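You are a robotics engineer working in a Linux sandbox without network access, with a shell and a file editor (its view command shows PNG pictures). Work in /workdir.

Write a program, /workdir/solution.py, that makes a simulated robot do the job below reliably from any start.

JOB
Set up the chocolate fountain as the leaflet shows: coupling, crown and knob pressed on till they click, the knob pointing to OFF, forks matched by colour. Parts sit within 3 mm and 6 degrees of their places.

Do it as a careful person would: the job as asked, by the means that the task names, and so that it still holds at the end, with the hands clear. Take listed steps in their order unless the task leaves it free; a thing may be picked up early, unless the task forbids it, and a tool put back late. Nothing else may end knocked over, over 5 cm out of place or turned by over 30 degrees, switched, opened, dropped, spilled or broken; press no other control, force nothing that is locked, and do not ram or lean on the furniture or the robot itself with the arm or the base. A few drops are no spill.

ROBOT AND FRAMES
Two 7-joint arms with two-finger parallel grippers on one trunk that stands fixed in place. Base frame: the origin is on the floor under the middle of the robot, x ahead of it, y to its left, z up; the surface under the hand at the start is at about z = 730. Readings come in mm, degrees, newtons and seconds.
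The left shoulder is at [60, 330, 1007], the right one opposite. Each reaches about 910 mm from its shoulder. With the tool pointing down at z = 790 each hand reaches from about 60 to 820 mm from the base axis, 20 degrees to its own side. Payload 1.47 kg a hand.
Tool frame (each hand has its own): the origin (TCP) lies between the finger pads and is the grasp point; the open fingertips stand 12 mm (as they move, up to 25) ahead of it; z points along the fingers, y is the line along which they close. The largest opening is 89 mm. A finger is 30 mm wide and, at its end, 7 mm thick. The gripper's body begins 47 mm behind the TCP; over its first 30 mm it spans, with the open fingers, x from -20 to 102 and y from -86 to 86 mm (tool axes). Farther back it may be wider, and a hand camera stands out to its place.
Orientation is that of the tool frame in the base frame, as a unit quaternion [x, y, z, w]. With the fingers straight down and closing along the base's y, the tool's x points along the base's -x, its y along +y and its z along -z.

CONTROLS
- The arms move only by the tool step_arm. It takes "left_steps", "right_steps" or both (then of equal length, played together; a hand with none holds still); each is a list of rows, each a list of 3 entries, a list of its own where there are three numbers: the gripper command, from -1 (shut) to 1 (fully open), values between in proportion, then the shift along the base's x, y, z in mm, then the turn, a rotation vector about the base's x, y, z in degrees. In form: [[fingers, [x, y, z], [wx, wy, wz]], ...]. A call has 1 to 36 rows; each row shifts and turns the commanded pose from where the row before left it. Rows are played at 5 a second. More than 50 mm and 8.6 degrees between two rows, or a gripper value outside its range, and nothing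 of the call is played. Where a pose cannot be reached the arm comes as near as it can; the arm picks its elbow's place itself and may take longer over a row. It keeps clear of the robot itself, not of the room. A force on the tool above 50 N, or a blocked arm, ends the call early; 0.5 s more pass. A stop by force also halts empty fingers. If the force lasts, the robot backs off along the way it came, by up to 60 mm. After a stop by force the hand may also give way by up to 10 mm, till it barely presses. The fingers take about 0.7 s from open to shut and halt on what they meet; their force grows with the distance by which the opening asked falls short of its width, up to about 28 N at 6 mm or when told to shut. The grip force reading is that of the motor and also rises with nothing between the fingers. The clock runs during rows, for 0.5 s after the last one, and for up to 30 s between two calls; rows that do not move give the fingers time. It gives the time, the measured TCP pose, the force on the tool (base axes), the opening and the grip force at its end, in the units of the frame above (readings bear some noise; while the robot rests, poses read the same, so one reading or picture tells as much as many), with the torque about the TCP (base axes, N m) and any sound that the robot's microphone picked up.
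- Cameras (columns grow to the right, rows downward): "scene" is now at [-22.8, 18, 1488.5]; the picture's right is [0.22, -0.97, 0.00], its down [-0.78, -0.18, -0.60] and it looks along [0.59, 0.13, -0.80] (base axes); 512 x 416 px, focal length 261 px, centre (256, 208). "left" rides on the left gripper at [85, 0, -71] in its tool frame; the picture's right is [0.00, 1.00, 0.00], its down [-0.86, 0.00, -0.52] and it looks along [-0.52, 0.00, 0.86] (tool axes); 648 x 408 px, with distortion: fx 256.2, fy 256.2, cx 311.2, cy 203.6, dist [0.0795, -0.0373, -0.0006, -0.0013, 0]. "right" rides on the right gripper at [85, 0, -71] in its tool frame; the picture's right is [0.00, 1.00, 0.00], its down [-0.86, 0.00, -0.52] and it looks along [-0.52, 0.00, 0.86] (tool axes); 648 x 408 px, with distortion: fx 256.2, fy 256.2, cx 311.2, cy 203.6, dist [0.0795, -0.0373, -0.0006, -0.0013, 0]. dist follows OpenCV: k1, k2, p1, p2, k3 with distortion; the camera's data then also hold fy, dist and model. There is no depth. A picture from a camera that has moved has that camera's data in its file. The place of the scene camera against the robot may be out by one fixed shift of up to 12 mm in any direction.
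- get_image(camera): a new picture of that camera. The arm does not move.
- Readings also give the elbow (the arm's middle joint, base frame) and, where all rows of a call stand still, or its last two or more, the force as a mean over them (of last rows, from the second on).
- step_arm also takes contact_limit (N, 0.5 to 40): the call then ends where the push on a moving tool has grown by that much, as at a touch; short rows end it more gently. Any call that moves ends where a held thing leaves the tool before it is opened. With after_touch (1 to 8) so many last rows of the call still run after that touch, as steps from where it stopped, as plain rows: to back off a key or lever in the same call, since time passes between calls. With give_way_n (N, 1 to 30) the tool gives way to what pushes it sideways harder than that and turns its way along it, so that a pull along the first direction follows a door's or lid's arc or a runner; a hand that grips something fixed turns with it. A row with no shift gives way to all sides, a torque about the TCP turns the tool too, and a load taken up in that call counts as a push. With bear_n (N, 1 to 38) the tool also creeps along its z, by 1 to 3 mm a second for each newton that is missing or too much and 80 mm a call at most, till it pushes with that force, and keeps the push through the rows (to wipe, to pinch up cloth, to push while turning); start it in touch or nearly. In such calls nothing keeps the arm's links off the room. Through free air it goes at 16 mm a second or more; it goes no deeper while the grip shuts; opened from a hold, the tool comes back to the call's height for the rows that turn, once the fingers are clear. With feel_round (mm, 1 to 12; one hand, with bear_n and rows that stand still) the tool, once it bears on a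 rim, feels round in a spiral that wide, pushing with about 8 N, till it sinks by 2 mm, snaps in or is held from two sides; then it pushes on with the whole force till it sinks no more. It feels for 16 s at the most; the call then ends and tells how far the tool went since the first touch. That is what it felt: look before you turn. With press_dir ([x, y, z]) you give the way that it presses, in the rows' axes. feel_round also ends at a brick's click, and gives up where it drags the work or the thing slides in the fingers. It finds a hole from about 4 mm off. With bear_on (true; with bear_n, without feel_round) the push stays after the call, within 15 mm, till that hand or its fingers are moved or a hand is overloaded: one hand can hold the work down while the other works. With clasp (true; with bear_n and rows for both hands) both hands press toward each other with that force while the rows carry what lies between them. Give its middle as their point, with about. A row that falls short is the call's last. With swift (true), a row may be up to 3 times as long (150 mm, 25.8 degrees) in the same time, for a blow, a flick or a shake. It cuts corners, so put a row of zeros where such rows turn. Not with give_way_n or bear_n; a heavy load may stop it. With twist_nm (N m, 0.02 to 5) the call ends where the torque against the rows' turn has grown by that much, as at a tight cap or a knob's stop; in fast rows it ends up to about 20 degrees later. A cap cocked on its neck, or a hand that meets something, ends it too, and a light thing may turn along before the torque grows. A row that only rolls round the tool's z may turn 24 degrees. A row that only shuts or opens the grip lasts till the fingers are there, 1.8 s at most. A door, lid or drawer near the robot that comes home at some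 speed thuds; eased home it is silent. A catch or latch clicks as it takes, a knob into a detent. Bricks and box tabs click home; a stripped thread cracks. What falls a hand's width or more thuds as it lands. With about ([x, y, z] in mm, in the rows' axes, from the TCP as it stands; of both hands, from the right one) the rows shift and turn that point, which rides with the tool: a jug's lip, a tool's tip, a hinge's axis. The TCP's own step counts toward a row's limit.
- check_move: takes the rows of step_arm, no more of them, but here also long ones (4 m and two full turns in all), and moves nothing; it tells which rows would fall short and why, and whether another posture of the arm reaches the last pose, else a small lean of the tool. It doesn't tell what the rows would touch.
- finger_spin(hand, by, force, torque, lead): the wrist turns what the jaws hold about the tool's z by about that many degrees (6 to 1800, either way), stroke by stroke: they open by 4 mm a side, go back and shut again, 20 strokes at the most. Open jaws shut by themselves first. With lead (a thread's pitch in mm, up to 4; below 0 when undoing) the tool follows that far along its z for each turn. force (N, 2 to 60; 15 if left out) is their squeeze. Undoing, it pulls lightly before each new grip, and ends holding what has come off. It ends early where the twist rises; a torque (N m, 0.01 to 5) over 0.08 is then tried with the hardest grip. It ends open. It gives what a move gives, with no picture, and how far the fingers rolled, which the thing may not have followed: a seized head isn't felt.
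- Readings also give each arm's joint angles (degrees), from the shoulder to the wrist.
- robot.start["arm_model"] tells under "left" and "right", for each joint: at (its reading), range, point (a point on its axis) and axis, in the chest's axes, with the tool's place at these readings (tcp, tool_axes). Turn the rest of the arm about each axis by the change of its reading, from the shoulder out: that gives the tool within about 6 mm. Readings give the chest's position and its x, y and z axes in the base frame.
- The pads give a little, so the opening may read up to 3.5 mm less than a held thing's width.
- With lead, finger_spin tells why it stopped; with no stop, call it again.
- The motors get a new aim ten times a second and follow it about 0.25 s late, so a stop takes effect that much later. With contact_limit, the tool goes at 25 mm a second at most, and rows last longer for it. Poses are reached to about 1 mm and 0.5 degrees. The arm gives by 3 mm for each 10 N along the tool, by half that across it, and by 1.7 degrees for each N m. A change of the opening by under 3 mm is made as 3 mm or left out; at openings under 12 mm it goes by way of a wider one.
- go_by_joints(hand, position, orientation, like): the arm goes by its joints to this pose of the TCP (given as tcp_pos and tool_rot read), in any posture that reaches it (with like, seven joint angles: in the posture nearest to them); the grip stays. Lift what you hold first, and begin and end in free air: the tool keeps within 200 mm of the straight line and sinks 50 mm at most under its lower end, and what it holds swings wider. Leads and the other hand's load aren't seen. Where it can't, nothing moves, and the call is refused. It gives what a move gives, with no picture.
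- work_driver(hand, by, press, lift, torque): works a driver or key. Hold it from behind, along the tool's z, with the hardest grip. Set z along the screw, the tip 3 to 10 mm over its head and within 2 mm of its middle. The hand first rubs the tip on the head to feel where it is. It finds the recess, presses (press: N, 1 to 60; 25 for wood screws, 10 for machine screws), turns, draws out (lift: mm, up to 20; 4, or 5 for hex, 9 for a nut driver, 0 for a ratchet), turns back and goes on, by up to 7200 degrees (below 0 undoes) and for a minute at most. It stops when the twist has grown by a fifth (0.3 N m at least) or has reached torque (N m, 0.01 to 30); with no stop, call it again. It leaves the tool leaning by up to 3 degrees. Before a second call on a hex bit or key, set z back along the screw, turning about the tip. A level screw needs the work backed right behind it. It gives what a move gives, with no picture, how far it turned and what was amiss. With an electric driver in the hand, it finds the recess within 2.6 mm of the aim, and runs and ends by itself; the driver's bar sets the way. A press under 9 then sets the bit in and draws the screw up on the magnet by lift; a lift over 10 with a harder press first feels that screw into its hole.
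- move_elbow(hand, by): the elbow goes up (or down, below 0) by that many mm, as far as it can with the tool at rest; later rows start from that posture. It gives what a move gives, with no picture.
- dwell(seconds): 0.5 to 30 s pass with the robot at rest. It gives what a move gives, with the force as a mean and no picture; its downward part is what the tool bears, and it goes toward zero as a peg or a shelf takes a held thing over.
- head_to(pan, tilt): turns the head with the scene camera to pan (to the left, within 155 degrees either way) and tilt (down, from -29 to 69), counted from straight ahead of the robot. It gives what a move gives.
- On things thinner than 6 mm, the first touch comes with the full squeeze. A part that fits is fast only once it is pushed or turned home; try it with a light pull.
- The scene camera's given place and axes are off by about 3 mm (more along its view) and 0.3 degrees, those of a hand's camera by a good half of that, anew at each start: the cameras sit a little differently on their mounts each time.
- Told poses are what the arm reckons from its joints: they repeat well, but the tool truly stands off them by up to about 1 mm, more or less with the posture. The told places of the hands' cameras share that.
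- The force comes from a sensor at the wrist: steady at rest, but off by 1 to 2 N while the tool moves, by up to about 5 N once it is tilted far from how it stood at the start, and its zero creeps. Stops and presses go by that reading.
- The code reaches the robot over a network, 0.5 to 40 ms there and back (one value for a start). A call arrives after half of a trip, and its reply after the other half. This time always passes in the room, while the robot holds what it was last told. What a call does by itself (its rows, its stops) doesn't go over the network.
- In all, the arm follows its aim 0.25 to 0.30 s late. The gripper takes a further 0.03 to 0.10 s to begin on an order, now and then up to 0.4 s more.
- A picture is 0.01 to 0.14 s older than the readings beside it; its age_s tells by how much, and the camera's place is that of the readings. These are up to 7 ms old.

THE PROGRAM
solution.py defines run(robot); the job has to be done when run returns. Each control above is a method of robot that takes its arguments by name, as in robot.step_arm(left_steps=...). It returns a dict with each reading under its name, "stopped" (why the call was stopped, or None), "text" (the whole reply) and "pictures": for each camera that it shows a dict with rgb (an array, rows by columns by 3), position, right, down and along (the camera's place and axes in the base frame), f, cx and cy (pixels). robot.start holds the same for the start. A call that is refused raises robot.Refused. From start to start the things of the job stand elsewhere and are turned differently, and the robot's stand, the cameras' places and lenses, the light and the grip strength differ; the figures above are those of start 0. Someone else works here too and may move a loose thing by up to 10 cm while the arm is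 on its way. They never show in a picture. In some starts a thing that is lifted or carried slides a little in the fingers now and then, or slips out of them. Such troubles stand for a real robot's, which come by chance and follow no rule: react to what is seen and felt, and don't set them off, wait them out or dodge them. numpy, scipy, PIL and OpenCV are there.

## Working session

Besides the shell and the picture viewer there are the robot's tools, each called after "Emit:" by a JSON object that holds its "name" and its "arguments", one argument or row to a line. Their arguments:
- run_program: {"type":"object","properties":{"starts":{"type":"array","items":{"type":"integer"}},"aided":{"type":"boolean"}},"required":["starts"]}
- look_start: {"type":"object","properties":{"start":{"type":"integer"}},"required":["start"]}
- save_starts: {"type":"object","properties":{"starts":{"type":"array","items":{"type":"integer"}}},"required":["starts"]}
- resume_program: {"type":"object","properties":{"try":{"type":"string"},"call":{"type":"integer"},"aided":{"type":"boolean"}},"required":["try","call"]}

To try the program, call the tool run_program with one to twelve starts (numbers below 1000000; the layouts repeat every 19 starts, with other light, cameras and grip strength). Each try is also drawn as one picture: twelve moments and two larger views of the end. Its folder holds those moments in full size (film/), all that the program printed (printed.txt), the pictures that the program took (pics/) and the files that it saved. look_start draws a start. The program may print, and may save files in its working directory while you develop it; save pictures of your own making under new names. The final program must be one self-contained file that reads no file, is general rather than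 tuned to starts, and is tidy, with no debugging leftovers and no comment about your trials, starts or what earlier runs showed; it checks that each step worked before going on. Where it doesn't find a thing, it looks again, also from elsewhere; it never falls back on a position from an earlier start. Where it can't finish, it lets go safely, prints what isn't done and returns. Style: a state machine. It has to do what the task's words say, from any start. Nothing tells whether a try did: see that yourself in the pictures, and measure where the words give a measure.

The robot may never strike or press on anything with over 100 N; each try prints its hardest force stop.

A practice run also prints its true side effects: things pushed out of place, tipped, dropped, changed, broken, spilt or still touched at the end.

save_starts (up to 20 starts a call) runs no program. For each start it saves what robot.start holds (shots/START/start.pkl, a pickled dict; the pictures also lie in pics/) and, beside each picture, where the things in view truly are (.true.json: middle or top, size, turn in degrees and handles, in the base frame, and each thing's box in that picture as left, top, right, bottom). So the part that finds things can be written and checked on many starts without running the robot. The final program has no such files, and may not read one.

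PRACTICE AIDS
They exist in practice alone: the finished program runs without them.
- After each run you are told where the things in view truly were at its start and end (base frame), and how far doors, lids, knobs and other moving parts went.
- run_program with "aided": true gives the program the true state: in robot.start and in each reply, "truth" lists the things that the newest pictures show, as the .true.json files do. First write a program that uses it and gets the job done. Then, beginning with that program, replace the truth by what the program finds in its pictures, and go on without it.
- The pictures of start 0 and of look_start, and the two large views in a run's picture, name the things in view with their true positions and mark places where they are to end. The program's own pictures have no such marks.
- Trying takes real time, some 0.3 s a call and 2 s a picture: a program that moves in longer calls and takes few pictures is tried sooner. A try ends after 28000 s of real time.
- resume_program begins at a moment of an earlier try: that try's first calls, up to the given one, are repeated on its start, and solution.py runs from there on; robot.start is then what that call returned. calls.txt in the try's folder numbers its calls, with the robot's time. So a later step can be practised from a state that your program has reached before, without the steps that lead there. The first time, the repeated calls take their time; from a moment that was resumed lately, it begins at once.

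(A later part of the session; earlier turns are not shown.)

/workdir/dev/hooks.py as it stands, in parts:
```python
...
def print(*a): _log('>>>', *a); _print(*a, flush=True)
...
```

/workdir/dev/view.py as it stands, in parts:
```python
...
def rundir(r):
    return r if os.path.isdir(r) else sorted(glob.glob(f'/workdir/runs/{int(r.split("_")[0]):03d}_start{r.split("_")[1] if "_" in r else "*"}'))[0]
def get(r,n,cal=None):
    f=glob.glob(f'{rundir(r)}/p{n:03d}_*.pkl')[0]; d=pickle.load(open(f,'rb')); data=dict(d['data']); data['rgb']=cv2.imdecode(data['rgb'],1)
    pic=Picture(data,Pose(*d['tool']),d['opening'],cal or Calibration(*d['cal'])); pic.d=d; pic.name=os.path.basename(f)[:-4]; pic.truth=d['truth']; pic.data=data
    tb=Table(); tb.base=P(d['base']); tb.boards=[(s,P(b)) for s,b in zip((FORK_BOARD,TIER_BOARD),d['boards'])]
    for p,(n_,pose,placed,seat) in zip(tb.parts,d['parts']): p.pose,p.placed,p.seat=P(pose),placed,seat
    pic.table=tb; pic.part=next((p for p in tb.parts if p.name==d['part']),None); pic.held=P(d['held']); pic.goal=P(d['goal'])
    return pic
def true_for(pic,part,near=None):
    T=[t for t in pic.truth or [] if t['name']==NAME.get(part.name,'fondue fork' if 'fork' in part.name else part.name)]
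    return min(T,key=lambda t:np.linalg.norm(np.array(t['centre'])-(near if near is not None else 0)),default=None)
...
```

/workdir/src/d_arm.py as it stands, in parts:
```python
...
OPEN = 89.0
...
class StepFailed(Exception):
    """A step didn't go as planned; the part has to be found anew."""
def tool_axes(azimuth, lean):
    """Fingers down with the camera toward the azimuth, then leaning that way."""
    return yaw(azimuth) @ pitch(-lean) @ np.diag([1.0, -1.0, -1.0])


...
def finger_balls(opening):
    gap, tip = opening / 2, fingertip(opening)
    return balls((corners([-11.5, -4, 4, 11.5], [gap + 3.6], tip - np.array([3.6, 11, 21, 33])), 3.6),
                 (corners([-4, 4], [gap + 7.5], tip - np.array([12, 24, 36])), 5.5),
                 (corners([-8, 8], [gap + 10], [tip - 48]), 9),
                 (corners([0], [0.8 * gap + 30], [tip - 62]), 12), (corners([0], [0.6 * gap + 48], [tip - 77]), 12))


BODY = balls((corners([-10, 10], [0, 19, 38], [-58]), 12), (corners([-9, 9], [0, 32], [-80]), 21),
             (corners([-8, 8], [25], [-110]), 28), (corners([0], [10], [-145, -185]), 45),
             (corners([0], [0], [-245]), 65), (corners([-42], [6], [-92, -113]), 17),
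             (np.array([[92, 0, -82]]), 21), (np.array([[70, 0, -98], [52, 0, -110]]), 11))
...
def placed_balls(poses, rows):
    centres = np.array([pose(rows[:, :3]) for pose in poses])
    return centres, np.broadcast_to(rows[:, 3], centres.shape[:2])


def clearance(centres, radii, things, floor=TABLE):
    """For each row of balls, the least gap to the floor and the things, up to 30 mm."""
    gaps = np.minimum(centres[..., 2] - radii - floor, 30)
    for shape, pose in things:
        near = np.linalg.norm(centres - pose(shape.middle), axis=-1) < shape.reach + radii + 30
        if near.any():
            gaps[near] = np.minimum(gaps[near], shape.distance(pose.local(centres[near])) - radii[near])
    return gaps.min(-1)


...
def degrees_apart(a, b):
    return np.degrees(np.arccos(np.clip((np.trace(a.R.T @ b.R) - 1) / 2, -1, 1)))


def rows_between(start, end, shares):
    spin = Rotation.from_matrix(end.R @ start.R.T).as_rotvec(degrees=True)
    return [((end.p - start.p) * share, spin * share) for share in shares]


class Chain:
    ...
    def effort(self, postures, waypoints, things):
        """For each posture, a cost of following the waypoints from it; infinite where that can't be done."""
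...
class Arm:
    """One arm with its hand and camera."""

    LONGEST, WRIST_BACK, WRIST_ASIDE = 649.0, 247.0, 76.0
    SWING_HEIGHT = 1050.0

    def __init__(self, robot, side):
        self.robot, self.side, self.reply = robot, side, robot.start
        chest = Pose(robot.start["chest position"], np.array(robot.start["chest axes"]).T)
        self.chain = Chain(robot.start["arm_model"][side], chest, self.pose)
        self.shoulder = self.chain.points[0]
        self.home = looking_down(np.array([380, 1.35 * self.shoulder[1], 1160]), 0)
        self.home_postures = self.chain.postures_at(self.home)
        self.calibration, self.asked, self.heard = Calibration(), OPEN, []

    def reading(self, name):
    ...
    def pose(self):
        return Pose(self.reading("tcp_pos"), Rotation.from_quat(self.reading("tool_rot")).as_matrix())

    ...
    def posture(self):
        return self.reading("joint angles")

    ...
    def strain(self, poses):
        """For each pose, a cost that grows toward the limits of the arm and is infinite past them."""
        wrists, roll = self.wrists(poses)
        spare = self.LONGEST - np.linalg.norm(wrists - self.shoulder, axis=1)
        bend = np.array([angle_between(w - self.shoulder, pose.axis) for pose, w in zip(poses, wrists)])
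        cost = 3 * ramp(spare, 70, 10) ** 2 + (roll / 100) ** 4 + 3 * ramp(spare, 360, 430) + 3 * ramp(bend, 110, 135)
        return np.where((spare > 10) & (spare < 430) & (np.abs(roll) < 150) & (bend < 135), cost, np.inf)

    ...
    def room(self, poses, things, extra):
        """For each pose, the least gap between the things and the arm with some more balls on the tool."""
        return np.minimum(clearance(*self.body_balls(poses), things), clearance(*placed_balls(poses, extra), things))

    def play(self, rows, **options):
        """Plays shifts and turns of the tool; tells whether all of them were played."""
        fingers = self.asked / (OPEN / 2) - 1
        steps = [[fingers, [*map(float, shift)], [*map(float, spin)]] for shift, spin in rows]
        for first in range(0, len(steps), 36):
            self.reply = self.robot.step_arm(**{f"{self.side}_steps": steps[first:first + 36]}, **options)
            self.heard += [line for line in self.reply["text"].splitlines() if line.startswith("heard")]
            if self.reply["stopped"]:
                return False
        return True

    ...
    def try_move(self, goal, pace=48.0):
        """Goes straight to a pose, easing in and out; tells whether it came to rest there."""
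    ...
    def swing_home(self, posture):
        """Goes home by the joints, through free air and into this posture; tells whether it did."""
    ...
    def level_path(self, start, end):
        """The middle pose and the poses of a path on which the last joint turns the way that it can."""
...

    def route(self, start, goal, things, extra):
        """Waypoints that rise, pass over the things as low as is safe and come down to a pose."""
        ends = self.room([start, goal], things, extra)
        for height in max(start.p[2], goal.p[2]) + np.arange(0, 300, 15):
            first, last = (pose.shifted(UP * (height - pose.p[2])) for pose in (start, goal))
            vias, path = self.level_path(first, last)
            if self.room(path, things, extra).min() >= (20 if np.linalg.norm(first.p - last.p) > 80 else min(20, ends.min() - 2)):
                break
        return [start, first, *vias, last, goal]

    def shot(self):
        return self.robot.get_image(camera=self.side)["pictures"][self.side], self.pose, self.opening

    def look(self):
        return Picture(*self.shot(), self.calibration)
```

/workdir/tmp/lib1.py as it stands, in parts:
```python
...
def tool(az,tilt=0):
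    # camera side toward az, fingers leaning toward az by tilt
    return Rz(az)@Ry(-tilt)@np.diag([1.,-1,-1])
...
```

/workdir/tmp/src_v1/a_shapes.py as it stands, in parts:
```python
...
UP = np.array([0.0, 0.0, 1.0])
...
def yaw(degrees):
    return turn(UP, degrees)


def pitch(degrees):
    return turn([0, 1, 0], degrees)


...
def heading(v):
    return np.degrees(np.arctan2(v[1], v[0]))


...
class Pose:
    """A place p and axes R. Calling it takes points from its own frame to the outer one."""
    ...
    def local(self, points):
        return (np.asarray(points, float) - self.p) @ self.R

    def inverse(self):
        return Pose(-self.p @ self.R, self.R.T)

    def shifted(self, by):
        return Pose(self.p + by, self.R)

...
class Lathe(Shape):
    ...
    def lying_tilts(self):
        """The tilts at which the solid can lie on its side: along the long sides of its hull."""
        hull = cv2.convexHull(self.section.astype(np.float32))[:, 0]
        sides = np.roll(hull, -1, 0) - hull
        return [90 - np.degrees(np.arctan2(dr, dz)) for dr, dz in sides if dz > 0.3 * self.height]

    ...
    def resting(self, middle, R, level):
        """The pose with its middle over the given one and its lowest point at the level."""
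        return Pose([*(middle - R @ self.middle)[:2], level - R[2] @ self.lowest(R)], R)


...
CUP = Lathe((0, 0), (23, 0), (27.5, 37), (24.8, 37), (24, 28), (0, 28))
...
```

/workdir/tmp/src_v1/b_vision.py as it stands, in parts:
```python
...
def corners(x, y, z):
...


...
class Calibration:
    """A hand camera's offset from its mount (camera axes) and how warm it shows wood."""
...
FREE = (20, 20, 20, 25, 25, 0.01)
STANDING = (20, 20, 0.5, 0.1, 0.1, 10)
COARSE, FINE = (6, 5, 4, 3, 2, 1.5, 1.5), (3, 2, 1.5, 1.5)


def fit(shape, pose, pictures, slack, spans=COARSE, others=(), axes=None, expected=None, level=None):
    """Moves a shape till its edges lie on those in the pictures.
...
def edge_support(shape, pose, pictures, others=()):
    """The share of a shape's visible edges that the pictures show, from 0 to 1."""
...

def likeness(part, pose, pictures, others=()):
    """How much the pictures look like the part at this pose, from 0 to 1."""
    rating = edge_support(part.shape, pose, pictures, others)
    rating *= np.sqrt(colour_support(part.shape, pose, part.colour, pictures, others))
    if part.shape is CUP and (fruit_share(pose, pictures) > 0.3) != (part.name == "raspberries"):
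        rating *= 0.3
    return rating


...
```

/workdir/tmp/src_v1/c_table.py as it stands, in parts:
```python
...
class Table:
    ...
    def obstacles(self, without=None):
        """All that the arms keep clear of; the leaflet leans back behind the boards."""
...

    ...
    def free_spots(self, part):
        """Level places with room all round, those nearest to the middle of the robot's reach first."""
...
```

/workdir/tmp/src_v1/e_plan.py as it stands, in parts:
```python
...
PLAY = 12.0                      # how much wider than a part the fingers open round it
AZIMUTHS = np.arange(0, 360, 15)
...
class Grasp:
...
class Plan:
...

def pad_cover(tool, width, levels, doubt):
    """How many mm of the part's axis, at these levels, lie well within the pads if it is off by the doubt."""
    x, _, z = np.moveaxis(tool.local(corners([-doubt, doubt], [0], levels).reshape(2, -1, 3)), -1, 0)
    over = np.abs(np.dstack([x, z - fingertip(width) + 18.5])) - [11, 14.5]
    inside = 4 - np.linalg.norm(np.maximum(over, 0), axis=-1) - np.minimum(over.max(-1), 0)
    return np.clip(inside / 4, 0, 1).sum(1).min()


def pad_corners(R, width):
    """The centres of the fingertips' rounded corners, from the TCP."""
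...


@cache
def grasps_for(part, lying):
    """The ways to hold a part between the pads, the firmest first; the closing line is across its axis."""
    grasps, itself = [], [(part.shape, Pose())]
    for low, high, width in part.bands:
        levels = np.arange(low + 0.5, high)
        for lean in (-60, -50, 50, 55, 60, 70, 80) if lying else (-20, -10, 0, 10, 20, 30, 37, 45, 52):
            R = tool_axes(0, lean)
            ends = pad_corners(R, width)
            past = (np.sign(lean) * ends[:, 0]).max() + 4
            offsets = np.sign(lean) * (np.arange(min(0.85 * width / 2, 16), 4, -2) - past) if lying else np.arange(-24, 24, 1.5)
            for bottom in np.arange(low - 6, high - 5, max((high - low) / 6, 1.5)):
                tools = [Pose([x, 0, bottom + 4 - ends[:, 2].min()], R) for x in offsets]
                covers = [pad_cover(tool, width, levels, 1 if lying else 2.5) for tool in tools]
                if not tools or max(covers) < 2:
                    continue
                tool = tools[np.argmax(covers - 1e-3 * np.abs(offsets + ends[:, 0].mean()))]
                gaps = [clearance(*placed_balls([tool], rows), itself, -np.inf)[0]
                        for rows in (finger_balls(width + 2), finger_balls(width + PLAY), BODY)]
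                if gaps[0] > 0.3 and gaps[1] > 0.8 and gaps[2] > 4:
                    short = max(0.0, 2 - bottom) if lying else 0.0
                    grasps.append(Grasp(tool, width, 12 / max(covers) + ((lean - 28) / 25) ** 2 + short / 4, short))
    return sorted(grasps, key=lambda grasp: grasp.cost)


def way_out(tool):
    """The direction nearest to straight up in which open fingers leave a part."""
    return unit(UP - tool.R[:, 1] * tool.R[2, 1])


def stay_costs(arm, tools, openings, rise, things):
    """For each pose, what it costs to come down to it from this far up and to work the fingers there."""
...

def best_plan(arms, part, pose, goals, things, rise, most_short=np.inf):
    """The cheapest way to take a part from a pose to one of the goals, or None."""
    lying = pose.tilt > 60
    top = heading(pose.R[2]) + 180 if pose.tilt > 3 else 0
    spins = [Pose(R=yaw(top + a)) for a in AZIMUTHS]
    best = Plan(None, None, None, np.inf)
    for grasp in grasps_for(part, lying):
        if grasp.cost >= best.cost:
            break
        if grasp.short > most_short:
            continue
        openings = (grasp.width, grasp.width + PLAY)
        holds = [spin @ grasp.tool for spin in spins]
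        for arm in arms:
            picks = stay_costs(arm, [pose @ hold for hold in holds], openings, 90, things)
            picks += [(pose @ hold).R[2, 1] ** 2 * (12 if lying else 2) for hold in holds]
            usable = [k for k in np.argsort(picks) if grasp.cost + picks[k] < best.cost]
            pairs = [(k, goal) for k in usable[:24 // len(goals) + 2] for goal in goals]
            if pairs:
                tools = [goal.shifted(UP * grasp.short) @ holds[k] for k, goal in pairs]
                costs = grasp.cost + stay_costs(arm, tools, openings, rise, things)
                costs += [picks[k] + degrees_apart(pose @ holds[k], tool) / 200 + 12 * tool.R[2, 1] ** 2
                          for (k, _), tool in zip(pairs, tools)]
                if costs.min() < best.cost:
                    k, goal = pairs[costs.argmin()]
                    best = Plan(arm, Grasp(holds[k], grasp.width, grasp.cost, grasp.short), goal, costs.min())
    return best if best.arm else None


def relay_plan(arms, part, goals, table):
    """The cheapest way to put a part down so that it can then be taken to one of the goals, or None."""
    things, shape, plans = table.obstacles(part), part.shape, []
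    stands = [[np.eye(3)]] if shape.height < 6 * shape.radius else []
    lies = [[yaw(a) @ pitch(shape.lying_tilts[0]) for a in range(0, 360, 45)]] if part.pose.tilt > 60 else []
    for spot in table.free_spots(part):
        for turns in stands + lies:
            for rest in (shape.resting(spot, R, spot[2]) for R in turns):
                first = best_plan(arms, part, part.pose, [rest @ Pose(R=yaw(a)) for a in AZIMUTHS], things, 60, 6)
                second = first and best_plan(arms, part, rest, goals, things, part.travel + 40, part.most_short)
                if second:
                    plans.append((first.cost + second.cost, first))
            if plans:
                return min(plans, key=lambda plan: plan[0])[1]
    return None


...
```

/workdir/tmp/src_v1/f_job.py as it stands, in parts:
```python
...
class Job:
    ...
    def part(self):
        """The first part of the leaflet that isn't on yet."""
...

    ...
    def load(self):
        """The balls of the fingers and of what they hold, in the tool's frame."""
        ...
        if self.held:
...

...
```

```bash
cd /workdir; python3 - <<'E'
s=open('src/d_arm.py').read()
a=s.index('    def route(self'); b=s.index('    def shot(self)')
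s=s[:a]+'''    def route(self, start, goal, things, extra):
        """Waypoints from one pose to another that pass over the things as low as is safe."""
        near = np.linalg.norm((start.p - goal.p)[:2]) < 80
        gap = np.clip(self.room([start, goal], things, extra).min() - 2, 5, 20) if near else 20
        for height in min(start.p[2], goal.p[2]) + np.arange(0, 450, 15):
            first, last = (pose.shifted(UP * max(height - pose.p[2], 0)) for pose in (start, goal))
            vias, path = self.level_path(first, last)
            if self.room(path, things, extra).min() >= gap:
                break
        return [start, first, *vias, last, goal]

    def follow(self, waypoints, pace=48.0):
        """Goes along waypoints as far as it can; tells whether it reached the last."""
        return all(self.try_move(end, pace) for start, end in zip(waypoints, waypoints[1:])
                   if np.linalg.norm(end.p - start.p) > 0.01 or degrees_apart(start, end) > 0.01)

    def can_follow(self, waypoints):
        """Asks the robot whether the arm, as it stands, can go along these waypoints."""
        rows = [rows_between(start, end, [1])[0] for start, end in zip([self.pose, *waypoints], waypoints)]
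        return "fall short" not in self.robot.check_move(**self.steps(rows))["text"]

    def go_home(self, things, extra, costs):
        """Goes home and there takes the cheapest of the home postures that it can get into."""
        self.follow(self.route(self.pose, self.home, things, extra))
        costs = costs + np.abs(self.home_postures - self.posture).max(1) / 100
        for k in np.argsort(costs)[:8]:
            if np.isfinite(costs[k]) and self.pose.p[2] > self.SWING_HEIGHT and self.swing_home(self.home_postures[k]):
                return

    def travel(self, goal, things, extra, then=(), pace=48.0):
        """Goes to a pose in a posture that also suits the waypoints after it, by way of home if need be."""
        route = self.route(self.pose, goal, things, extra)
        cost = self.chain.effort(self.posture[None], [*route, *then], things)[0]
        if cost > 2:
            costs = self.chain.effort(self.home_postures, [*self.route(self.home, goal, things, extra), *then], things)
            if costs.min() + 2 < cost:
                self.go_home(things, extra, costs)
                route = self.route(self.pose, goal, things, extra)
                cost = self.chain.effort(self.posture[None], [*route, *then], things)[0]
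        if not np.isfinite(cost) or not self.follow(route, pace):
            self.shunned += [goal, *then[-1:]]
            raise StepFailed(f"the {self.side} arm can't get there")

'''+s[b:]
s=s.replace("SWING_HEIGHT = 1050.0","SWING_HEIGHT = 980.0")
s=s.replace('''        self.calibration, self.asked, self.heard = Calibration(), OPEN, []
''','''        self.calibration, self.asked, self.heard, self.shunned = Calibration(), OPEN, [], []
''')
s=s.replace('''        return np.where((spare > 10) & (spare < 430)''','''        for shunned in self.shunned:
            cost += [4 * (np.linalg.norm(pose.p - shunned.p) < 100 and degrees_apart(pose, shunned) < 25) for pose in poses]
        return np.where((spare > 10) & (spare < 430)''')
s=s.replace('''    def play(self, rows, **options):
        """Plays shifts and turns of the tool; tells whether all of them were played."""
        fingers = self.asked / (OPEN / 2) - 1
        steps = [[fingers, [*map(float, shift)], [*map(float, spin)]] for shift, spin in rows]
        for first in range(0, len(steps), 36):
            self.reply = self.robot.step_arm(**{f"{self.side}_steps": steps[first:first + 36]}, **options)
''','''    def steps(self, rows):
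        fingers = self.asked / (OPEN / 2) - 1
        return {f"{self.side}_steps": [[fingers, [*map(float, shift)], [*map(float, spin)]] for shift, spin in rows]}

    def play(self, rows, **options):
        """Plays shifts and turns of the tool; tells whether all of them were played."""
        for first in range(0, len(rows), 36):
            self.reply = self.robot.step_arm(**self.steps(rows[first:first + 36]), **options)
''')
open('src/d_arm.py','w').write(s)

s=open('src/e_plan.py').read()
s=s.replace("for lean in (-60, -50, 50, 55, 60, 70, 80) if lying else","for lean in (-60, -50, 50, 55, 60, 70, 80, 95, 110, 125, 135) if lying else")
s=s.replace('''        if grasp.short > most_short:
            continue
''','''        short = grasp.short if goals[0].tilt < 45 else 0.0
        if short > most_short:
            continue
''').replace("goal.shifted(UP * grasp.short) @ holds[k]","goal.shifted(UP * short) @ holds[k]").replace("Grasp(holds[k], grasp.width, grasp.cost, grasp.short)","Grasp(holds[k], grasp.width, grasp.cost, short)")
open('src/e_plan.py','w').write(s)
E
cd dev; cat > t1.py <<'E'
from view import *
class R0:
    def __init__(s,k): s.start=pickle.load(open(f'../shots/{k}/start.pkl','rb'))
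rb=R0(2); arms=[Arm(rb,'left'),Arm(rb,'right')]
for r,n in (('12_6',21),('12_7',26)):
    pic=get(r,n); tb=pic.table; p=pic.part
    tb.wood=(tb.grid[...,0]>280)&(tb.grid[...,1]>-500)&(tb.grid[...,1]<720)
    print(p.name,p.pose.p,p.pose.axis,tb.free_spots(p)); things=tb.obstacles(p)
    goals=[tb.base@Pose(p.seat,yaw(x)) for x in AZIMUTHS]
    for g in grasps_for(p,True)[::3]:
        top = heading(p.pose.R[2]) + 180
        holds=[Pose(R=yaw(top+a))@g.tool for a in AZIMUTHS]
        print(round(np.degrees(np.arctan2(g.tool.R[2,0],-g.tool.R[2,2]))),round(g.short,1),round(g.cost,1),np.array([stay_costs(arm,[p.pose@h for h in holds],(g.width,g.width+12),90,things).min() for arm in arms]),np.array([arm.strain([p.pose@h for h in holds]).min() for arm in arms]))
    t=time.time(); pl=best_plan(arms,p,p.pose,goals,tb.obstacles(p),p.travel+40,p.most_short); t1=time.time(); d='direct'
    if not pl: pl=relay_plan(arms,p,goals,tb); d='relay'
    print(p.name,d,pl and (pl.arm.side,round(pl.cost,1),round(np.degrees(np.arcsin(pl.grasp.tool.R[2,0]))),pl.goal.p,round(pl.goal.tilt)),round(t1-t,1),round(time.time()-t1,1))
E
OMP_NUM_THREADS=1 timeout 550 python3 -u t1.py
```

```text
coupling [ 433.9  -166.15  750.45] [-0.91 -0.41 -0.02] [[ 384.  -84.  730.]
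 [ 384.    6.  730.]
 [ 384.   96.  730.]
 [ 438. -264.  740.]]
50 8.0 4.5 [inf inf] [0.  3.4]
55 5.7 5.1 [inf inf] [0.   3.65]
70 3.3 5.3 [inf inf] [0.02 4.24]
80 1.0 5.7 [inf inf] [0.74 4.48]
80 3.3 6.1 [inf inf] [0.76 4.5 ]
80 5.7 6.6 [inf inf] [0.77 4.52]
55 3.3 6.8 [inf inf] [0.   3.63]
95 1.0 8.5 [inf inf] [1.13 5.92]
95 0.0 9.0 [inf inf] [1.11 5.51]
95 8.0 10.0 [1.74  inf] [1.15 5.96]
110 0.0 12.3 [inf inf] [1.34 7.12]
110 5.7 13.1 [inf inf] [1.37 7.16]
-50 5.7 13.8 [inf inf] [0.64 0.01]
-60 5.7 16.0 [inf inf] [0.65 0.01]
125 0.0 16.3 [inf inf] [1.67  inf]
-60 3.3 17.1 [inf inf] [0.66 0.01]
135 0.0 19.3 [inf inf] [2.41  inf]
135 0.0 19.7 [inf inf] [2.36  inf]
135 8.0 22.9 [inf inf] [2.44  inf]
coupling relay ('left', np.float64(12.2), 85, array([393.9, -74.1, 740.5]), 90) 0.3 5.6
coupling [395.96 -83.44 745.65] [ 0.72 -0.54 -0.45] [[ 384.  -48.  730.]
 [ 384.   42.  730.]
 [ 384.  132.  730.]
 [ 474. -282.  740.]]
50 8.0 4.5 [inf inf] [inf  0.]
55 5.7 5.1 [inf inf] [inf  0.]
70 3.3 5.3 [inf inf] [3.76 0.  ]
80 1.0 5.7 [inf inf] [0.54 0.01]
80 3.3 6.1 [inf inf] [0.53 0.01]
80 5.7 6.6 [inf inf] [0.53 0.01]
55 3.3 6.8 [inf inf] [inf  0.]
95 1.0 8.5 [inf inf] [0.   0.11]
95 0.0 9.0 [inf inf] [0.   0.07]
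95 8.0 10.0 [inf inf] [0.   0.12]
110 0.0 12.3 [inf inf] [0.   0.16]
110 5.7 13.1 [inf inf] [0.   0.17]
-50 5.7 13.8 [inf inf] [ inf 4.21]
-60 5.7 16.0 [inf inf] [ inf 3.35]
125 0.0 16.3 [inf inf] [0.   0.21]
-60 3.3 17.1 [inf inf] [ inf 3.36]
135 0.0 19.3 [inf inf] [0.   0.17]
135 0.0 19.7 [inf inf] [0.   0.15]
135 8.0 22.9 [0.   0.51] [0.   0.19]
coupling relay None 0.5 24.0
```

```bash
cd /workdir/dev; cat > t2.py <<'E'
from view import *
for r,n in (('12_6',21),('12_7',26)):
    pic=get(r,n); tb=pic.table; p=pic.part
    print([(q.name,q.pose and q.pose(q.shape.middle).round().tolist(),q.pose and round(q.pose.tilt)) for q in tb.parts])
    things=tb.obstacles(p); names=['base','b1','b2']+[q.name for q in tb.parts if q.pose and q is not p]+['leaf']
    for g in grasps_for(p,True)[::4]:
        top = heading(p.pose.R[2]) + 180
        tool=p.pose@Pose(R=yaw(top))@g.tool
        f=np.vstack([finger_balls(g.width),finger_balls(g.width+12)])
        o=[(nm,round(float(clearance(*placed_balls([tool],rows),[t],-1e3)[0]),1)) for rows in (f,BODY) for nm,t in zip(names,things)]
        print(round(np.degrees(np.arctan2(g.tool.R[2,0],-g.tool.R[2,2]))),round(g.short,1),'floor',round(float(clearance(*placed_balls([tool],f),[])[0]),1),round(180-tool.tilt),[x for x in o if x[1]<6])
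E
OMP_NUM_THREADS=1 timeout 550 python3 -u t2.py
```

```text
[('knob', [502.0, 63.0, 759.0], 0), ('coupling', [421.0, -172.0, 750.0], 91), ('basin', [513.0, 418.0, 760.0], 0), ('auger', [549.0, -338.0, 796.0], 0), ('tower', [749.0, -346.0, 792.0], 0), ('large tier', [634.0, -189.0, 753.0], 0), ('middle tier', [501.0, -179.0, 753.0], 0), ('small tier', [397.0, -369.0, 747.0], 6), ('crown', [537.0, -263.0, 749.0], 0), ('raspberries', [646.0, 528.0, 748.0], 0), ('marshmallows', [373.0, 332.0, 754.0], 12), ('green fork', [679.0, 288.0, 801.0], 3), ('blue fork', [679.0, 400.0, 801.0], 2), ('yellow fork', [678.0, 456.0, 801.0], 2), ('red fork', [679.0, 344.0, 801.0], 3)]
50 8.0 floor 11.1 41 [('b2', 0.4)]
60 8.0 floor 11.1 31 [('b2', 0.4)]
70 5.7 floor 11.0 21 [('b2', 0.4)]
80 3.3 floor 11.1 11 [('b2', 0.4)]
70 0.0 floor 10.9 21 [('b2', 0.3)]
80 0.0 floor 10.9 11 [('b2', 0.3)]
95 0.0 floor 11.3 4 [('b2', 0.7)]
110 0.0 floor 11.3 19 [('b2', 0.6)]
110 0.0 floor 11.2 19 [('b2', 0.6)]
-50 5.7 floor -50.9 141 [('b2', -10.1)]
125 0.0 floor 11.2 34 [('b2', 0.6)]
125 3.3 floor 11.3 34 [('b2', 0.6)]
135 0.0 floor 11.2 44 [('b2', 0.5)]
135 3.3 floor 11.3 44 [('b2', 0.6)]
[('knob', [488.0, 61.0, 759.0], 0), ('coupling', [406.0, -91.0, 739.0], 117), ('basin', [564.0, 356.0, 759.0], 0), ('auger', [550.0, -339.0, 796.0], 0), ('tower', [608.0, -357.0, 802.0], 0), ('large tier', [635.0, -189.0, 753.0], 0), ('middle tier', [502.0, -179.0, 753.0], 0), ('small tier', [381.0, -330.0, 749.0], 10), ('crown', [576.0, -286.0, 749.0], 0), ('raspberries', [404.0, 393.0, 758.0], 0), ('marshmallows', [555.0, 515.0, 753.0], 15), ('green fork', [682.0, 290.0, 801.0], 3), ('blue fork', [679.0, 403.0, 800.0], 2), ('yellow fork', [677.0, 458.0, 801.0], 2), ('red fork', [680.0, 346.0, 800.0], 3)]
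50 8.0 floor 0.4 67 [('b2', -3.0), ('b2', -8.5), ('middle tier', -4.2)]
60 8.0 floor -0.6 57 [('b2', -1.3), ('b2', -13.5), ('middle tier', -2.7)]
70 5.7 floor -2.4 47 [('b2', -3.0), ('b2', -17.4), ('middle tier', -8.4)]
80 3.3 floor -3.9 37 [('b2', -4.6), ('b2', 3.6), ('middle tier', -14.8)]
70 0.0 floor -5.5 47 [('b2', -6.4), ('b2', -20.5), ('middle tier', -6.6)]
80 0.0 floor -8.0 37 [('b2', -8.8), ('b2', -0.6), ('middle tier', -19.0)]
95 0.0 floor -5.3 22 [('b2', -6.8)]
110 0.0 floor 1.4 7 [('b2', -4.7)]
110 0.0 floor -0.7 7 [('b2', -6.5)]
-50 5.7 floor -73.7 167 [('b2', -0.6)]
125 0.0 floor 3.9 8 [('b2', -2.8)]
125 3.3 floor 6.0 8 [('b2', -0.3)]
135 0.0 floor 3.8 18 [('b2', 0.8)]
135 3.3 floor 5.9 18 [('b2', 3.4)]
```

```bash
cd /workdir; python3 - <<'E'
s=open('src/e_plan.py').read()
a=s.index('@cache\ndef grasps_for'); b=s.index('def way_out')
s=s[:a]+'''def upright_tools(low, high, width):
    """Tool poses from above, with the pads as well centred on the band as they can be."""
    for lean in (-20, -10, 0, 10, 20, 30, 37, 45, 52):
        R = tool_axes(0, lean)
        ends, offsets = pad_corners(R, width), np.arange(-24, 24, 1.5)
        for bottom in np.arange(low - 6, high - 5, max((high - low) / 6, 1.5)):
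            tools = [Pose([x, 0, bottom + 4 - ends[:, 2].min()], R) for x in offsets]
            covers = np.array([pad_cover(tool, width, low, high, 2.5) for tool in tools])
            best = np.argmax(covers - 1e-3 * np.abs(offsets + ends[:, 0].mean()))
            yield tools[best], lean, covers[best], 0.0


def sideways_tools(low, high, width):
    """Tool poses from the side, with the fingertips past the axis but short of the far side."""
    for lean in (-60, -50, 50, 55, 60, 70, 80, 95, 110, 125, 135):
        R = tool_axes(0, lean)
        ends, side = pad_corners(R, width), np.sign(lean)
        for bottom in np.arange(low - 6, high - 5, max((high - low) / 4, 2.4)):
            for past in np.arange(min(width / 2 - 2.2, 15), 2, -max(width / 8, 2.5))[:3]:
                tool = Pose([side * (past - 4 - (side * ends[:, 0]).max()), 0, bottom + 4 - ends[:, 2].min()], R)
                yield tool, lean, pad_cover(tool, width, low, high, 1), max(0.0, 2 - bottom)


@cache
def grasps_for(part, lying):
    """The ways to hold a part between the pads, the firmest first; the closing line is across its axis."""
    grasps, itself = [], [(part.shape, Pose())]
    for low, high, width in part.bands:
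        for tool, lean, cover, short in (sideways_tools if lying else upright_tools)(low, high, width):
            gaps = [clearance(*placed_balls([tool], rows), itself, -np.inf)[0]
                    for rows in (finger_balls(width + 2), finger_balls(width + PLAY), BODY)]
            if cover >= 2 and gaps[0] > 0.3 and gaps[1] > 0.8 and gaps[2] > 4:
                awkward = min(((lean - 28) / 25) ** 2, 7) + short / 4
                grasps.append(Grasp(tool, width, 12 / cover + awkward, short))
    return sorted(grasps, key=lambda grasp: grasp.cost)


'''+s[b:]
s=s.replace('''def pad_cover(tool, width, levels, doubt):
    """How many mm of the part's axis, at these levels, lie well within the pads if it is off by the doubt."""
    x, _, z = np.moveaxis(tool.local(corners([-doubt, doubt], [0], levels).reshape(2, -1, 3)), -1, 0)
''','''def pad_cover(tool, width, low, high, doubt):
    """How many mm of the part's axis, between two levels, lie well within the pads if it is off by the doubt."""
    axis = corners([-doubt, doubt], [0], np.arange(low + 0.5, high)).reshape(2, -1, 3)
    x, _, z = np.moveaxis(tool.local(axis), -1, 0)
''')
s=s.replace('''        holds = [spin @ grasp.tool for spin in spins]
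        for arm in arms:''','''        holds = [hold for hold in (spin @ grasp.tool for spin in spins) if not lying or abs((pose @ hold).R[2, 1]) < 0.55]
        holds = [hold for hold in holds if (pose @ hold).axis[2] < -0.3]
        for arm in arms if holds else []:''')
s=s.replace("    best = Plan(None, None, None, np.inf)","    best = Plan(None, None, None, limit)").replace("things, rise, most_short=np.inf):","things, rise, most_short, limit=30.0):")
s=s.replace('''                first = best_plan(arms, part, part.pose, [rest @ Pose(R=yaw(a)) for a in AZIMUTHS], things, 60, 6)
                second = first and best_plan(arms, part, rest, goals, things, part.travel + 40, part.most_short)
                if second:
''','''                second = best_plan(arms, part, rest, goals, things, part.travel + 40, part.most_short, 13)
                first = second and best_plan(arms, part, part.pose, [rest @ Pose(R=yaw(a)) for a in AZIMUTHS], things, 60, 6)
                if first:
''')
open('src/e_plan.py','w').write(s)
s=open('src/d_arm.py').read()
s=s.replace('''    for shape, pose in things:
        near = np.linalg.norm(centres - pose(shape.middle), axis=-1) < shape.reach + radii + 30
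''','''    low, high = centres.min((0, 1)), centres.max((0, 1))
    for shape, pose in things:
        middle = pose(shape.middle)
        if np.linalg.norm(np.clip(middle, low, high) - middle) > shape.reach + radii.max() + 30:
            continue
        near = np.linalg.norm(centres - middle, axis=-1) < shape.reach + radii + 30
''')
open('src/d_arm.py','w').write(s)
E
cd dev; cat > t1.py <<'E'
from view import *
class R0:
    def __init__(s,k): s.start=pickle.load(open(f'../shots/{k}/start.pkl','rb'))
rb=R0(2); arms=[Arm(rb,'left'),Arm(rb,'right')]
def show(p,tb):
    goals=[tb.base@Pose(p.seat,yaw(x)) for x in AZIMUTHS]
    t=time.time(); pl=best_plan(arms,p,p.pose,goals,tb.obstacles(p),p.travel+40,p.most_short); t1=time.time(); d='direct'
    if not pl: pl=relay_plan(arms,p,goals,tb); d='relay'
    print(p.name,round(heading(p.pose.axis)),d,pl and (pl.arm.side,round(float(pl.cost),1),round(np.degrees(np.arctan2(pl.grasp.tool.R[2,0],-pl.grasp.tool.R[2,2]))),round(float(pl.grasp.short),1),pl.goal.p,round(pl.goal.tilt)),round(t1-t,1),round(time.time()-t1,1))
for r,n in (('12_6',21),('12_7',26)):
    pic=get(r,n); tb=pic.table; p=pic.part
    tb.wood=(tb.grid[...,0]>280)&(tb.grid[...,1]>-500)&(tb.grid[...,1]<720)
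    show(p,tb)
for k,c in ((4,[820,-330,0]),(1,[347,-156,0])):
  p=tb.parts[k]
  for a in range(0,360,45):
    p.pose=p.shape.resting(np.array(c,float),yaw(a)@pitch(p.shape.lying_tilts[0]),730); show(p,tb)
print([(p.name,len(grasps_for(p,True)),len(grasps_for(p,False))) for p in tb.parts[:12]])
E
OMP_NUM_THREADS=1 timeout 550 python3 -u t1.py
```

```text
coupling -156 direct ('left', 10.0, 70, 4.5, array([594.52,  62.87, 790.38]), 0) 0.4 0.0
coupling -37 relay ('left', 10.4, 135, 0.0, array([370. , -48. , 740.5]), 90) 0.7 9.4
tower 0 direct ('right', 13.4, 110, 0.0, array([580.45,  68.45, 794.72]), 0) 0.8 0.0
tower 45 direct ('right', 12.1, 110, 0.0, array([580.45,  68.45, 794.72]), 0) 0.7 0.0
tower 90 direct ('right', 10.8, 80, 0.0, array([580.45,  68.45, 794.72]), 0) 0.6 0.0
tower 135 direct ('right', 4.5, 55, 0.0, array([580.45,  68.45, 794.72]), 0) 0.3 0.0
tower 180 direct ('right', 9.1, -60, 0.0, array([580.45,  68.45, 794.72]), 0) 0.4 0.0
tower -135 direct ('right', 4.2, 50, 0.0, array([580.45,  68.45, 794.72]), 0) 0.3 0.0
tower -90 direct ('right', 7.0, 55, 0.0, array([580.45,  68.45, 794.72]), 0) 0.3 0.0
tower -45 direct ('right', 12.0, 110, 0.0, array([580.45,  68.45, 794.72]), 0) 0.7 0.0
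coupling 0 direct ('left', 8.4, 70, 4.5, array([580.45,  68.46, 790.22]), 0) 0.2 0.0
coupling 45 direct ('left', 9.2, 70, 4.5, array([580.45,  68.46, 790.22]), 0) 0.4 0.0
coupling 90 direct ('right', 9.4, 70, 4.5, array([580.45,  68.46, 790.22]), 0) 0.3 0.0
coupling 135 direct ('right', 10.6, 70, 4.5, array([580.45,  68.46, 790.22]), 0) 0.3 0.0
coupling 180 direct ('left', 10.2, 70, 4.5, array([580.45,  68.46, 790.22]), 0) 0.4 0.0
coupling -135 direct ('left', 8.6, 70, 4.5, array([580.45,  68.46, 790.22]), 0) 0.2 0.0
coupling -90 direct ('left', 9.1, 70, 4.5, array([580.45,  68.46, 790.22]), 0) 0.3 0.0
coupling -45 direct ('left', 9.1, 80, 0.0, array([580.45,  68.46, 790.22]), 0) 0.4 0.0
[('knob', 116, 62), ('coupling', 80, 61), ('basin', 2, 19), ('auger', 129, 62), ('tower', 163, 86), ('large tier', 8, 18), ('middle tier', 10, 19), ('small tier', 20, 23), ('crown', 100, 62), ('raspberries', 85, 61), ('marshmallows', 85, 61), ('green fork', 38, 62)]
```

```bash
cd /workdir; python3 - <<'E'
s=open('src/e_plan.py').read()
s=s.replace('''        short = grasp.short if goals[0].tilt < 45 else 0.0
        if short > most_short:
''','''        short = grasp.short * standing
        if short > most_short or standing and grasp.tool.axis[2] > -0.1:
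''').replace("    lying = pose.tilt > 60\n","    lying, standing = pose.tilt > 60, goals[0].tilt < 45\n")
open('src/e_plan.py','w').write(s)
E
cd dev; cat > thand.py <<'E'
from view import *
runs=sys.argv[1:]
SL={'old':(3,.3,.4,.5,1.5,.01),'z3':(3,.3,3,.5,4,.01),'z3x1.5':(1.5,.3,3,.5,4,.01),'z6':(3,.3,6,.5,8,.01)}
res={k:{} for k in SL}
for r in runs:
    held={}; last=None
    for f in sorted(glob.glob(rundir(r)+'/p*_carry.pkl')):
        n=int(os.path.basename(f)[1:4]); pic=get(r,n); part=pic.part
        if last!=n-1: held={k:pic.held for k in SL}
        last=n; tool=pic.tool; t=true_for(pic,part,(tool@pic.held).p)
        if not t: continue
        row=f'{r} {n} {part.name[:8]:8s} tt{t["tilt"]}'
        for k,sl in SL.items():
            pose=fit(part.shape,tool@held[k],[pic],sl,axes=yaw(heading(tool.R[:,1])-90)); held[k]=tool.inverse()@pose
            e=pose(part.shape.middle)-t['centre']+(3*UP if part.shape is CUP else 0); e=e@yaw(heading(tool.R[:,1])-90)
            res[k].setdefault(part.name.split()[-1],[]).append([*e,pose.tilt-t['tilt']]); row+=f' | {e[0]:4.1f} {e[1]:4.1f} {e[2]:4.1f} t{pose.tilt:3.1f} {edge_support(part.shape,pose,[pic]):.2f}'
        if r=='12_5' and part.name in('basin','tower'): print(row)
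for nm in res['old']:
    print(f'{nm:12s}',len(res['old'][nm]),*[f"{k} m{np.mean(res[k][nm],0).round(1)} s{np.std(res[k][nm],0).round(1)}" for k in SL])
E
OMP_NUM_THREADS=1 timeout 550 python3 -u thand.py 9_0 9_1 9_2 12_3 12_5 12_8 12_12 12_6 12_7
```

```text
12_5 28 basin    tt1 | -1.9  1.1  3.7 t3.5 0.38 | -0.5  1.1  0.5 t0.9 0.59 | -0.5  1.1  0.5 t0.9 0.59 | -0.5  1.1  0.5 t0.9 0.59
12_5 29 basin    tt2 | -1.7  0.9  3.4 t1.0 0.46 | -0.2  0.8  0.5 t2.4 0.60 | -0.3  0.8  0.5 t2.4 0.60 | -0.3  0.8  0.5 t2.4 0.60
12_5 30 basin    tt0 | -1.8  0.7  2.3 t2.3 0.41 | -0.4  0.6 -0.5 t0.1 0.58 | -0.4  0.6 -0.4 t0.1 0.58 | -0.4  0.6 -0.5 t0.1 0.58
12_5 31 basin    tt3 | -1.9  0.2  2.6 t0.2 0.48 | -0.3  0.2  0.0 t2.7 0.59 | -0.3  0.1  0.0 t2.7 0.59 | -0.3  0.1  0.0 t2.7 0.59
12_5 32 basin    tt3 | -1.7  1.2  2.8 t0.2 0.43 | -0.4  1.2  0.5 t2.6 0.57 | -0.4  1.2  0.5 t2.6 0.57 | -0.4  1.2  0.5 t2.6 0.57
12_5 33 basin    tt2 | -1.5  0.8  2.5 t0.4 0.47 | -0.3  0.9  0.6 t2.5 0.58 | -0.3  0.9  0.6 t2.6 0.58 | -0.3  0.9  0.6 t2.6 0.58
12_5 44 tower    tt0 | -0.7  0.1 -0.3 t0.2 0.44 | -0.6  0.1 -0.9 t0.3 0.44 | -0.7  0.1 -0.9 t0.3 0.44 | -0.6  0.1 -0.9 t0.3 0.45
12_5 45 tower    tt0 | -0.5  0.6  3.2 t0.4 0.39 | -0.1  0.6 -0.8 t0.2 0.47 | -0.1  0.6 -0.7 t0.2 0.47 | -0.1  0.7 -1.0 t0.3 0.47
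12_5 46 tower    tt0 | -0.8  0.5  3.2 t0.1 0.35 | -0.3  0.5 -0.8 t0.4 0.43 | -0.4  0.5 -0.8 t0.4 0.44 | -0.3  0.6 -0.9 t0.4 0.44
12_5 47 tower    tt0 | -0.7  0.3  4.2 t0.5 0.39 | -0.3  0.3  0.1 t0.4 0.48 | -0.3  0.3  0.1 t0.4 0.47 | -0.3  0.3  0.1 t0.4 0.47
knob         18 old m[-0.5 -0.3  0.1 -0.2] s[0.5 0.7 0.7 0.8] z3 m[-0.4 -0.3 -0.4  0.7] s[0.7 0.6 1.3 1.1] z3x1.5 m[-0.4 -0.3 -0.3  0.7] s[0.7 0.6 1.3 1.1] z6 m[-0.5 -0.3 -0.3  1.4] s[0.8 0.6 1.5 1.4]
coupling     12 old m[-0.7  0.1 -0.9 -0.3] s[0.7 0.8 0.8 0.7] z3 m[-0.6  0.  -0.7 -0. ] s[0.8 0.8 0.7 0.9] z3x1.5 m[-0.6  0.1 -0.7 -0. ] s[0.8 0.8 0.7 0.9] z6 m[-0.6  0.  -0.7  0.1] s[0.9 0.8 0.8 1. ]
basin        10 old m[-1.2  0.3  1.9 -0.3] s[0.7 0.7 1.3 1.7] z3 m[-0.4  0.3  0.4  0.1] s[0.1 0.7 0.4 0.4] z3x1.5 m[-0.4  0.3  0.4  0.1] s[0.1 0.7 0.4 0.4] z6 m[-0.4  0.3  0.4  0.1] s[0.1 0.7 0.4 0.4]
auger        6 old m[-0.1  0.2  1.  -0.3] s[0.2 0.2 0.9 0.5] z3 m[-0.9  0.2  3.4  0. ] s[0.7 0.2 1.9 0.3] z3x1.5 m[-0.8  0.2  3.1 -0. ] s[0.7 0.2 1.9 0.3] z6 m[-1.4  0.2  4.9  0.3] s[0.9 0.3 2.3 0.2]
tower        8 old m[-0.5  0.2  1.1  0.3] s[0.6 0.5 1.9 0.2] z3 m[-0.3  0.2 -0.4  0.4] s[0.5 0.5 0.4 0.1] z3x1.5 m[-0.3  0.2 -0.4  0.4] s[0.5 0.5 0.4 0.1] z6 m[-0.3  0.2 -0.5  0.4] s[0.5 0.5 0.5 0.1]
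tier         20 old m[-0.2  0.3  0.2 -0.1] s[0.4 0.4 0.5 0.5] z3 m[-0.2  0.3  0.5 -0.1] s[0.3 0.4 0.5 0.5] z3x1.5 m[-0.2  0.3  0.4 -0.1] s[0.3 0.4 0.5 0.5] z6 m[-0.2  0.3  0.5 -0.1] s[0.3 0.4 0.5 0.5]
crown        6 old m[-0.1  0.3  0.1 -0.1] s[0.2 0.5 0.4 1.2] z3 m[-0.   0.3  0.   1.2] s[0.3 0.5 1.  2.1] z3x1.5 m[-0.1  0.3  0.2  1.1] s[0.3 0.5 0.9 2. ] z6 m[ 0.1  0.2 -0.3  1.7] s[0.2 0.6 1.  2.4]
raspberries  6 old m[-1.1  0.2 -0.1 -0. ] s[0.3 0.5 0.3 0.6] z3 m[-1.   0.2 -0.3 -0. ] s[0.3 0.5 0.3 0.6] z3x1.5 m[-1.   0.2 -0.3 -0. ] s[0.3 0.5 0.3 0.6] z6 m[-1.   0.2 -0.3 -0. ] s[0.3 0.5 0.3 0.6]
marshmallows 6 old m[ 0.1 -0.1 -0.4 -0.2] s[0.6 0.2 0.2 0.3] z3 m[ 0.1 -0.  -0.5 -0.1] s[0.6 0.2 0.3 0.4] z3x1.5 m[ 0.1 -0.  -0.5 -0.2] s[0.6 0.2 0.2 0.4] z6 m[ 0.1 -0.  -0.5 -0.1] s[0.6 0.2 0.3 0.4]
fork         16 old m[ 7.7  0.1 16.9 -0.3] s[14.5 18.7 28.   1.3] z3 m[ 7.7  0.1 17.9  0.2] s[14.4 18.7 28.1  1.2] z3x1.5 m[ 7.6  0.1 18.1  0.2] s[14.4 18.7 28.   1.3] z6 m[ 7.3  0.1 19.4  0.5] s[14.5 18.7 27.8  1.4]
```

```bash
cd /workdir; python3 - <<'E'
s=open('src/b_vision.py').read()
s=s.replace('''def likeness(part''','''def in_fingers(shape, pose, picture):
    """The pose of a held shape; it is taken to have slid down only if that fits clearly better."""
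    axes = yaw(heading(picture.tool.R[:, 1]) - 90)
    fits = [(1.12, fit(shape, pose, [picture], GRIPPED, axes=axes))]
    fits += [(1 - by / 150, fit(shape, pose.shifted(-UP * by), [picture], SLID, axes=axes)) for by in (0, 4, 9)]
    return max(fits, key=lambda found: found[0] * edge_support(shape, found[1], [picture]))[1]


def likeness(part''')
s=s.replace('''STANDING = (20, 20, 0.5, 0.1, 0.1, 10)
''','''STANDING = (20, 20, 0.5, 0.1, 0.1, 10)
GRIPPED, SLID = (3, 0.3, 0.4, 0.5, 1.5, 0.01), (3, 0.3, 3, 0.5, 5, 0.01)
''')
open('src/b_vision.py','w').write(s)
E
cd dev; cat > thand.py <<'E'
from view import *
runs=sys.argv[1:]
res={}
for r in runs:
    last=None
    for f in sorted(glob.glob(rundir(r)+'/p*_carry.pkl')):
        n=int(os.path.basename(f)[1:4]); pic=get(r,n); part=pic.part
        if last!=n-1: held=pic.held
        last=n; tool=pic.tool; t=true_for(pic,part,(tool@pic.held).p)
        p0=tool@held; ax=yaw(heading(tool.R[:,1])-90)
        sup=[edge_support(part.shape,p,[pic]) for p in [fit(part.shape,p0,[pic],GRIPPED,axes=ax)]+[fit(part.shape,p0.shifted(-UP*b),[pic],SLID,axes=ax) for b in (0,4,9)]]
        pose=in_fingers(part.shape,p0,pic); held=tool.inverse()@pose
        if not t or np.linalg.norm(pose(part.shape.middle)-t['centre'])>20: continue
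        e=pose(part.shape.middle)-t['centre']+(3*UP if part.shape is CUP else 0); e=e@ax
        res.setdefault(part.name.split()[-1],[]).append([*e,pose.tilt-t['tilt']])
        if max(sup[1:])>1.06*sup[0] or abs(e).max()>2: print(r,n,part.name,e.round(1),'tilt',round(pose.tilt,1),t['tilt'],np.round(sup,2))
for nm,v in res.items(): print(f'{nm:12s}',len(v),f"m{np.mean(v,0).round(1)} s{np.std(v,0).round(1)}")
E
OMP_NUM_THREADS=1 timeout 550 python3 -u thand.py 9_0 9_1 9_2 12_3 12_5 12_8 12_12 12_6 12_7
```

```text
9_0 17 knob [-0.9  0.6  2.1] tilt 1.1 1 [0.52 0.6  0.6  0.54]
9_0 22 coupling [-1.3 -0.1 -0.1] tilt 0.3 0 [0.57 0.6  0.64 0.58]
9_1 16 knob [-0.4  0.2 -0. ] tilt 0.2 0 [0.5  0.55 0.53 0.46]
9_1 17 knob [-0.2 -0.1 -0.3] tilt 1.1 1 [0.63 0.67 0.64 0.61]
9_1 34 auger [-0.1  0.4  0.3] tilt 0.4 1 [0.44 0.48 0.39 0.39]
9_1 35 auger [-0.2  0.3  0.5] tilt 0.3 1 [0.47 0.5  0.47 0.42]
9_1 82 green fork [-0.9 -0.7  2.7] tilt 0.1 1 [0.53 0.59 0.51 0.46]
9_1 83 green fork [-0.4 -0.2  2.6] tilt 1.7 1 [0.64 0.67 0.63 0.6 ]
12_5 17 knob [-0.9 -0.1 -0.6] tilt 2.9 0 [0.56 0.65 0.64 0.58]
12_5 22 coupling [-1.4  0.8 -2.3] tilt 0.7 0 [0.7  0.69 0.7  0.38]
12_5 28 basin [-0.5  1.1  0.5] tilt 0.9 1 [0.38 0.59 0.59 0.42]
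12_5 45 tower [-0.2  0.6 -0.7] tilt 0.2 0 [0.39 0.47 0.47 0.33]
12_5 70 crown [-0.4  0.4 -0. ] tilt 0.9 0 [0.6  0.63 0.64 0.39]
12_8 16 knob [-1.7  0.1  0.5] tilt 0.0 2 [0.59 0.63 0.62 0.58]
12_8 36 auger [-0.1 -0.2  2.1] tilt 0.1 0 [0.55 0.56 0.56 0.47]
12_8 37 auger [-0.5 -0.   2.4] tilt 0.2 0 [0.58 0.59 0.58 0.47]
12_8 88 green fork [1.2 0.2 2.9] tilt 2.2 0 [0.48 0.55 0.46 0.46]
12_8 89 green fork [-0.3 -0.5  2.4] tilt 0.8 2 [0.57 0.57 0.45 0.48]
12_6 16 knob [-0.6 -0.3  1. ] tilt 0.4 0 [0.57 0.61 0.61 0.56]
knob         18 m[-0.6 -0.3  0.2 -0.1] s[0.5 0.6 0.9 1.1]
coupling     12 m[-0.7  0.1 -0.9 -0.3] s[0.7 0.8 0.8 0.7]
basin        10 m[-0.3  0.3  0.4  0.1] s[0.1 0.7 0.4 0.4]
auger        6 m[-0.1  0.2  1.  -0.3] s[0.2 0.2 0.9 0.5]
tower        8 m[-0.3  0.2 -0.3  0.3] s[0.5 0.5 0.3 0.1]
tier         20 m[-0.2  0.3  0.2 -0.1] s[0.4 0.4 0.5 0.5]
crown        6 m[-0.1  0.3  0.1 -0.1] s[0.2 0.5 0.4 1.2]
raspberries  6 m[-1.1  0.2 -0.1 -0. ] s[0.3 0.5 0.3 0.6]
marshmallows 6 m[ 0.1 -0.1 -0.4 -0.2] s[0.6 0.2 0.2 0.3]
fork         12 m[-0.6 -0.3  1.2 -0.1] s[0.7 0.3 1.1 0.9]
```

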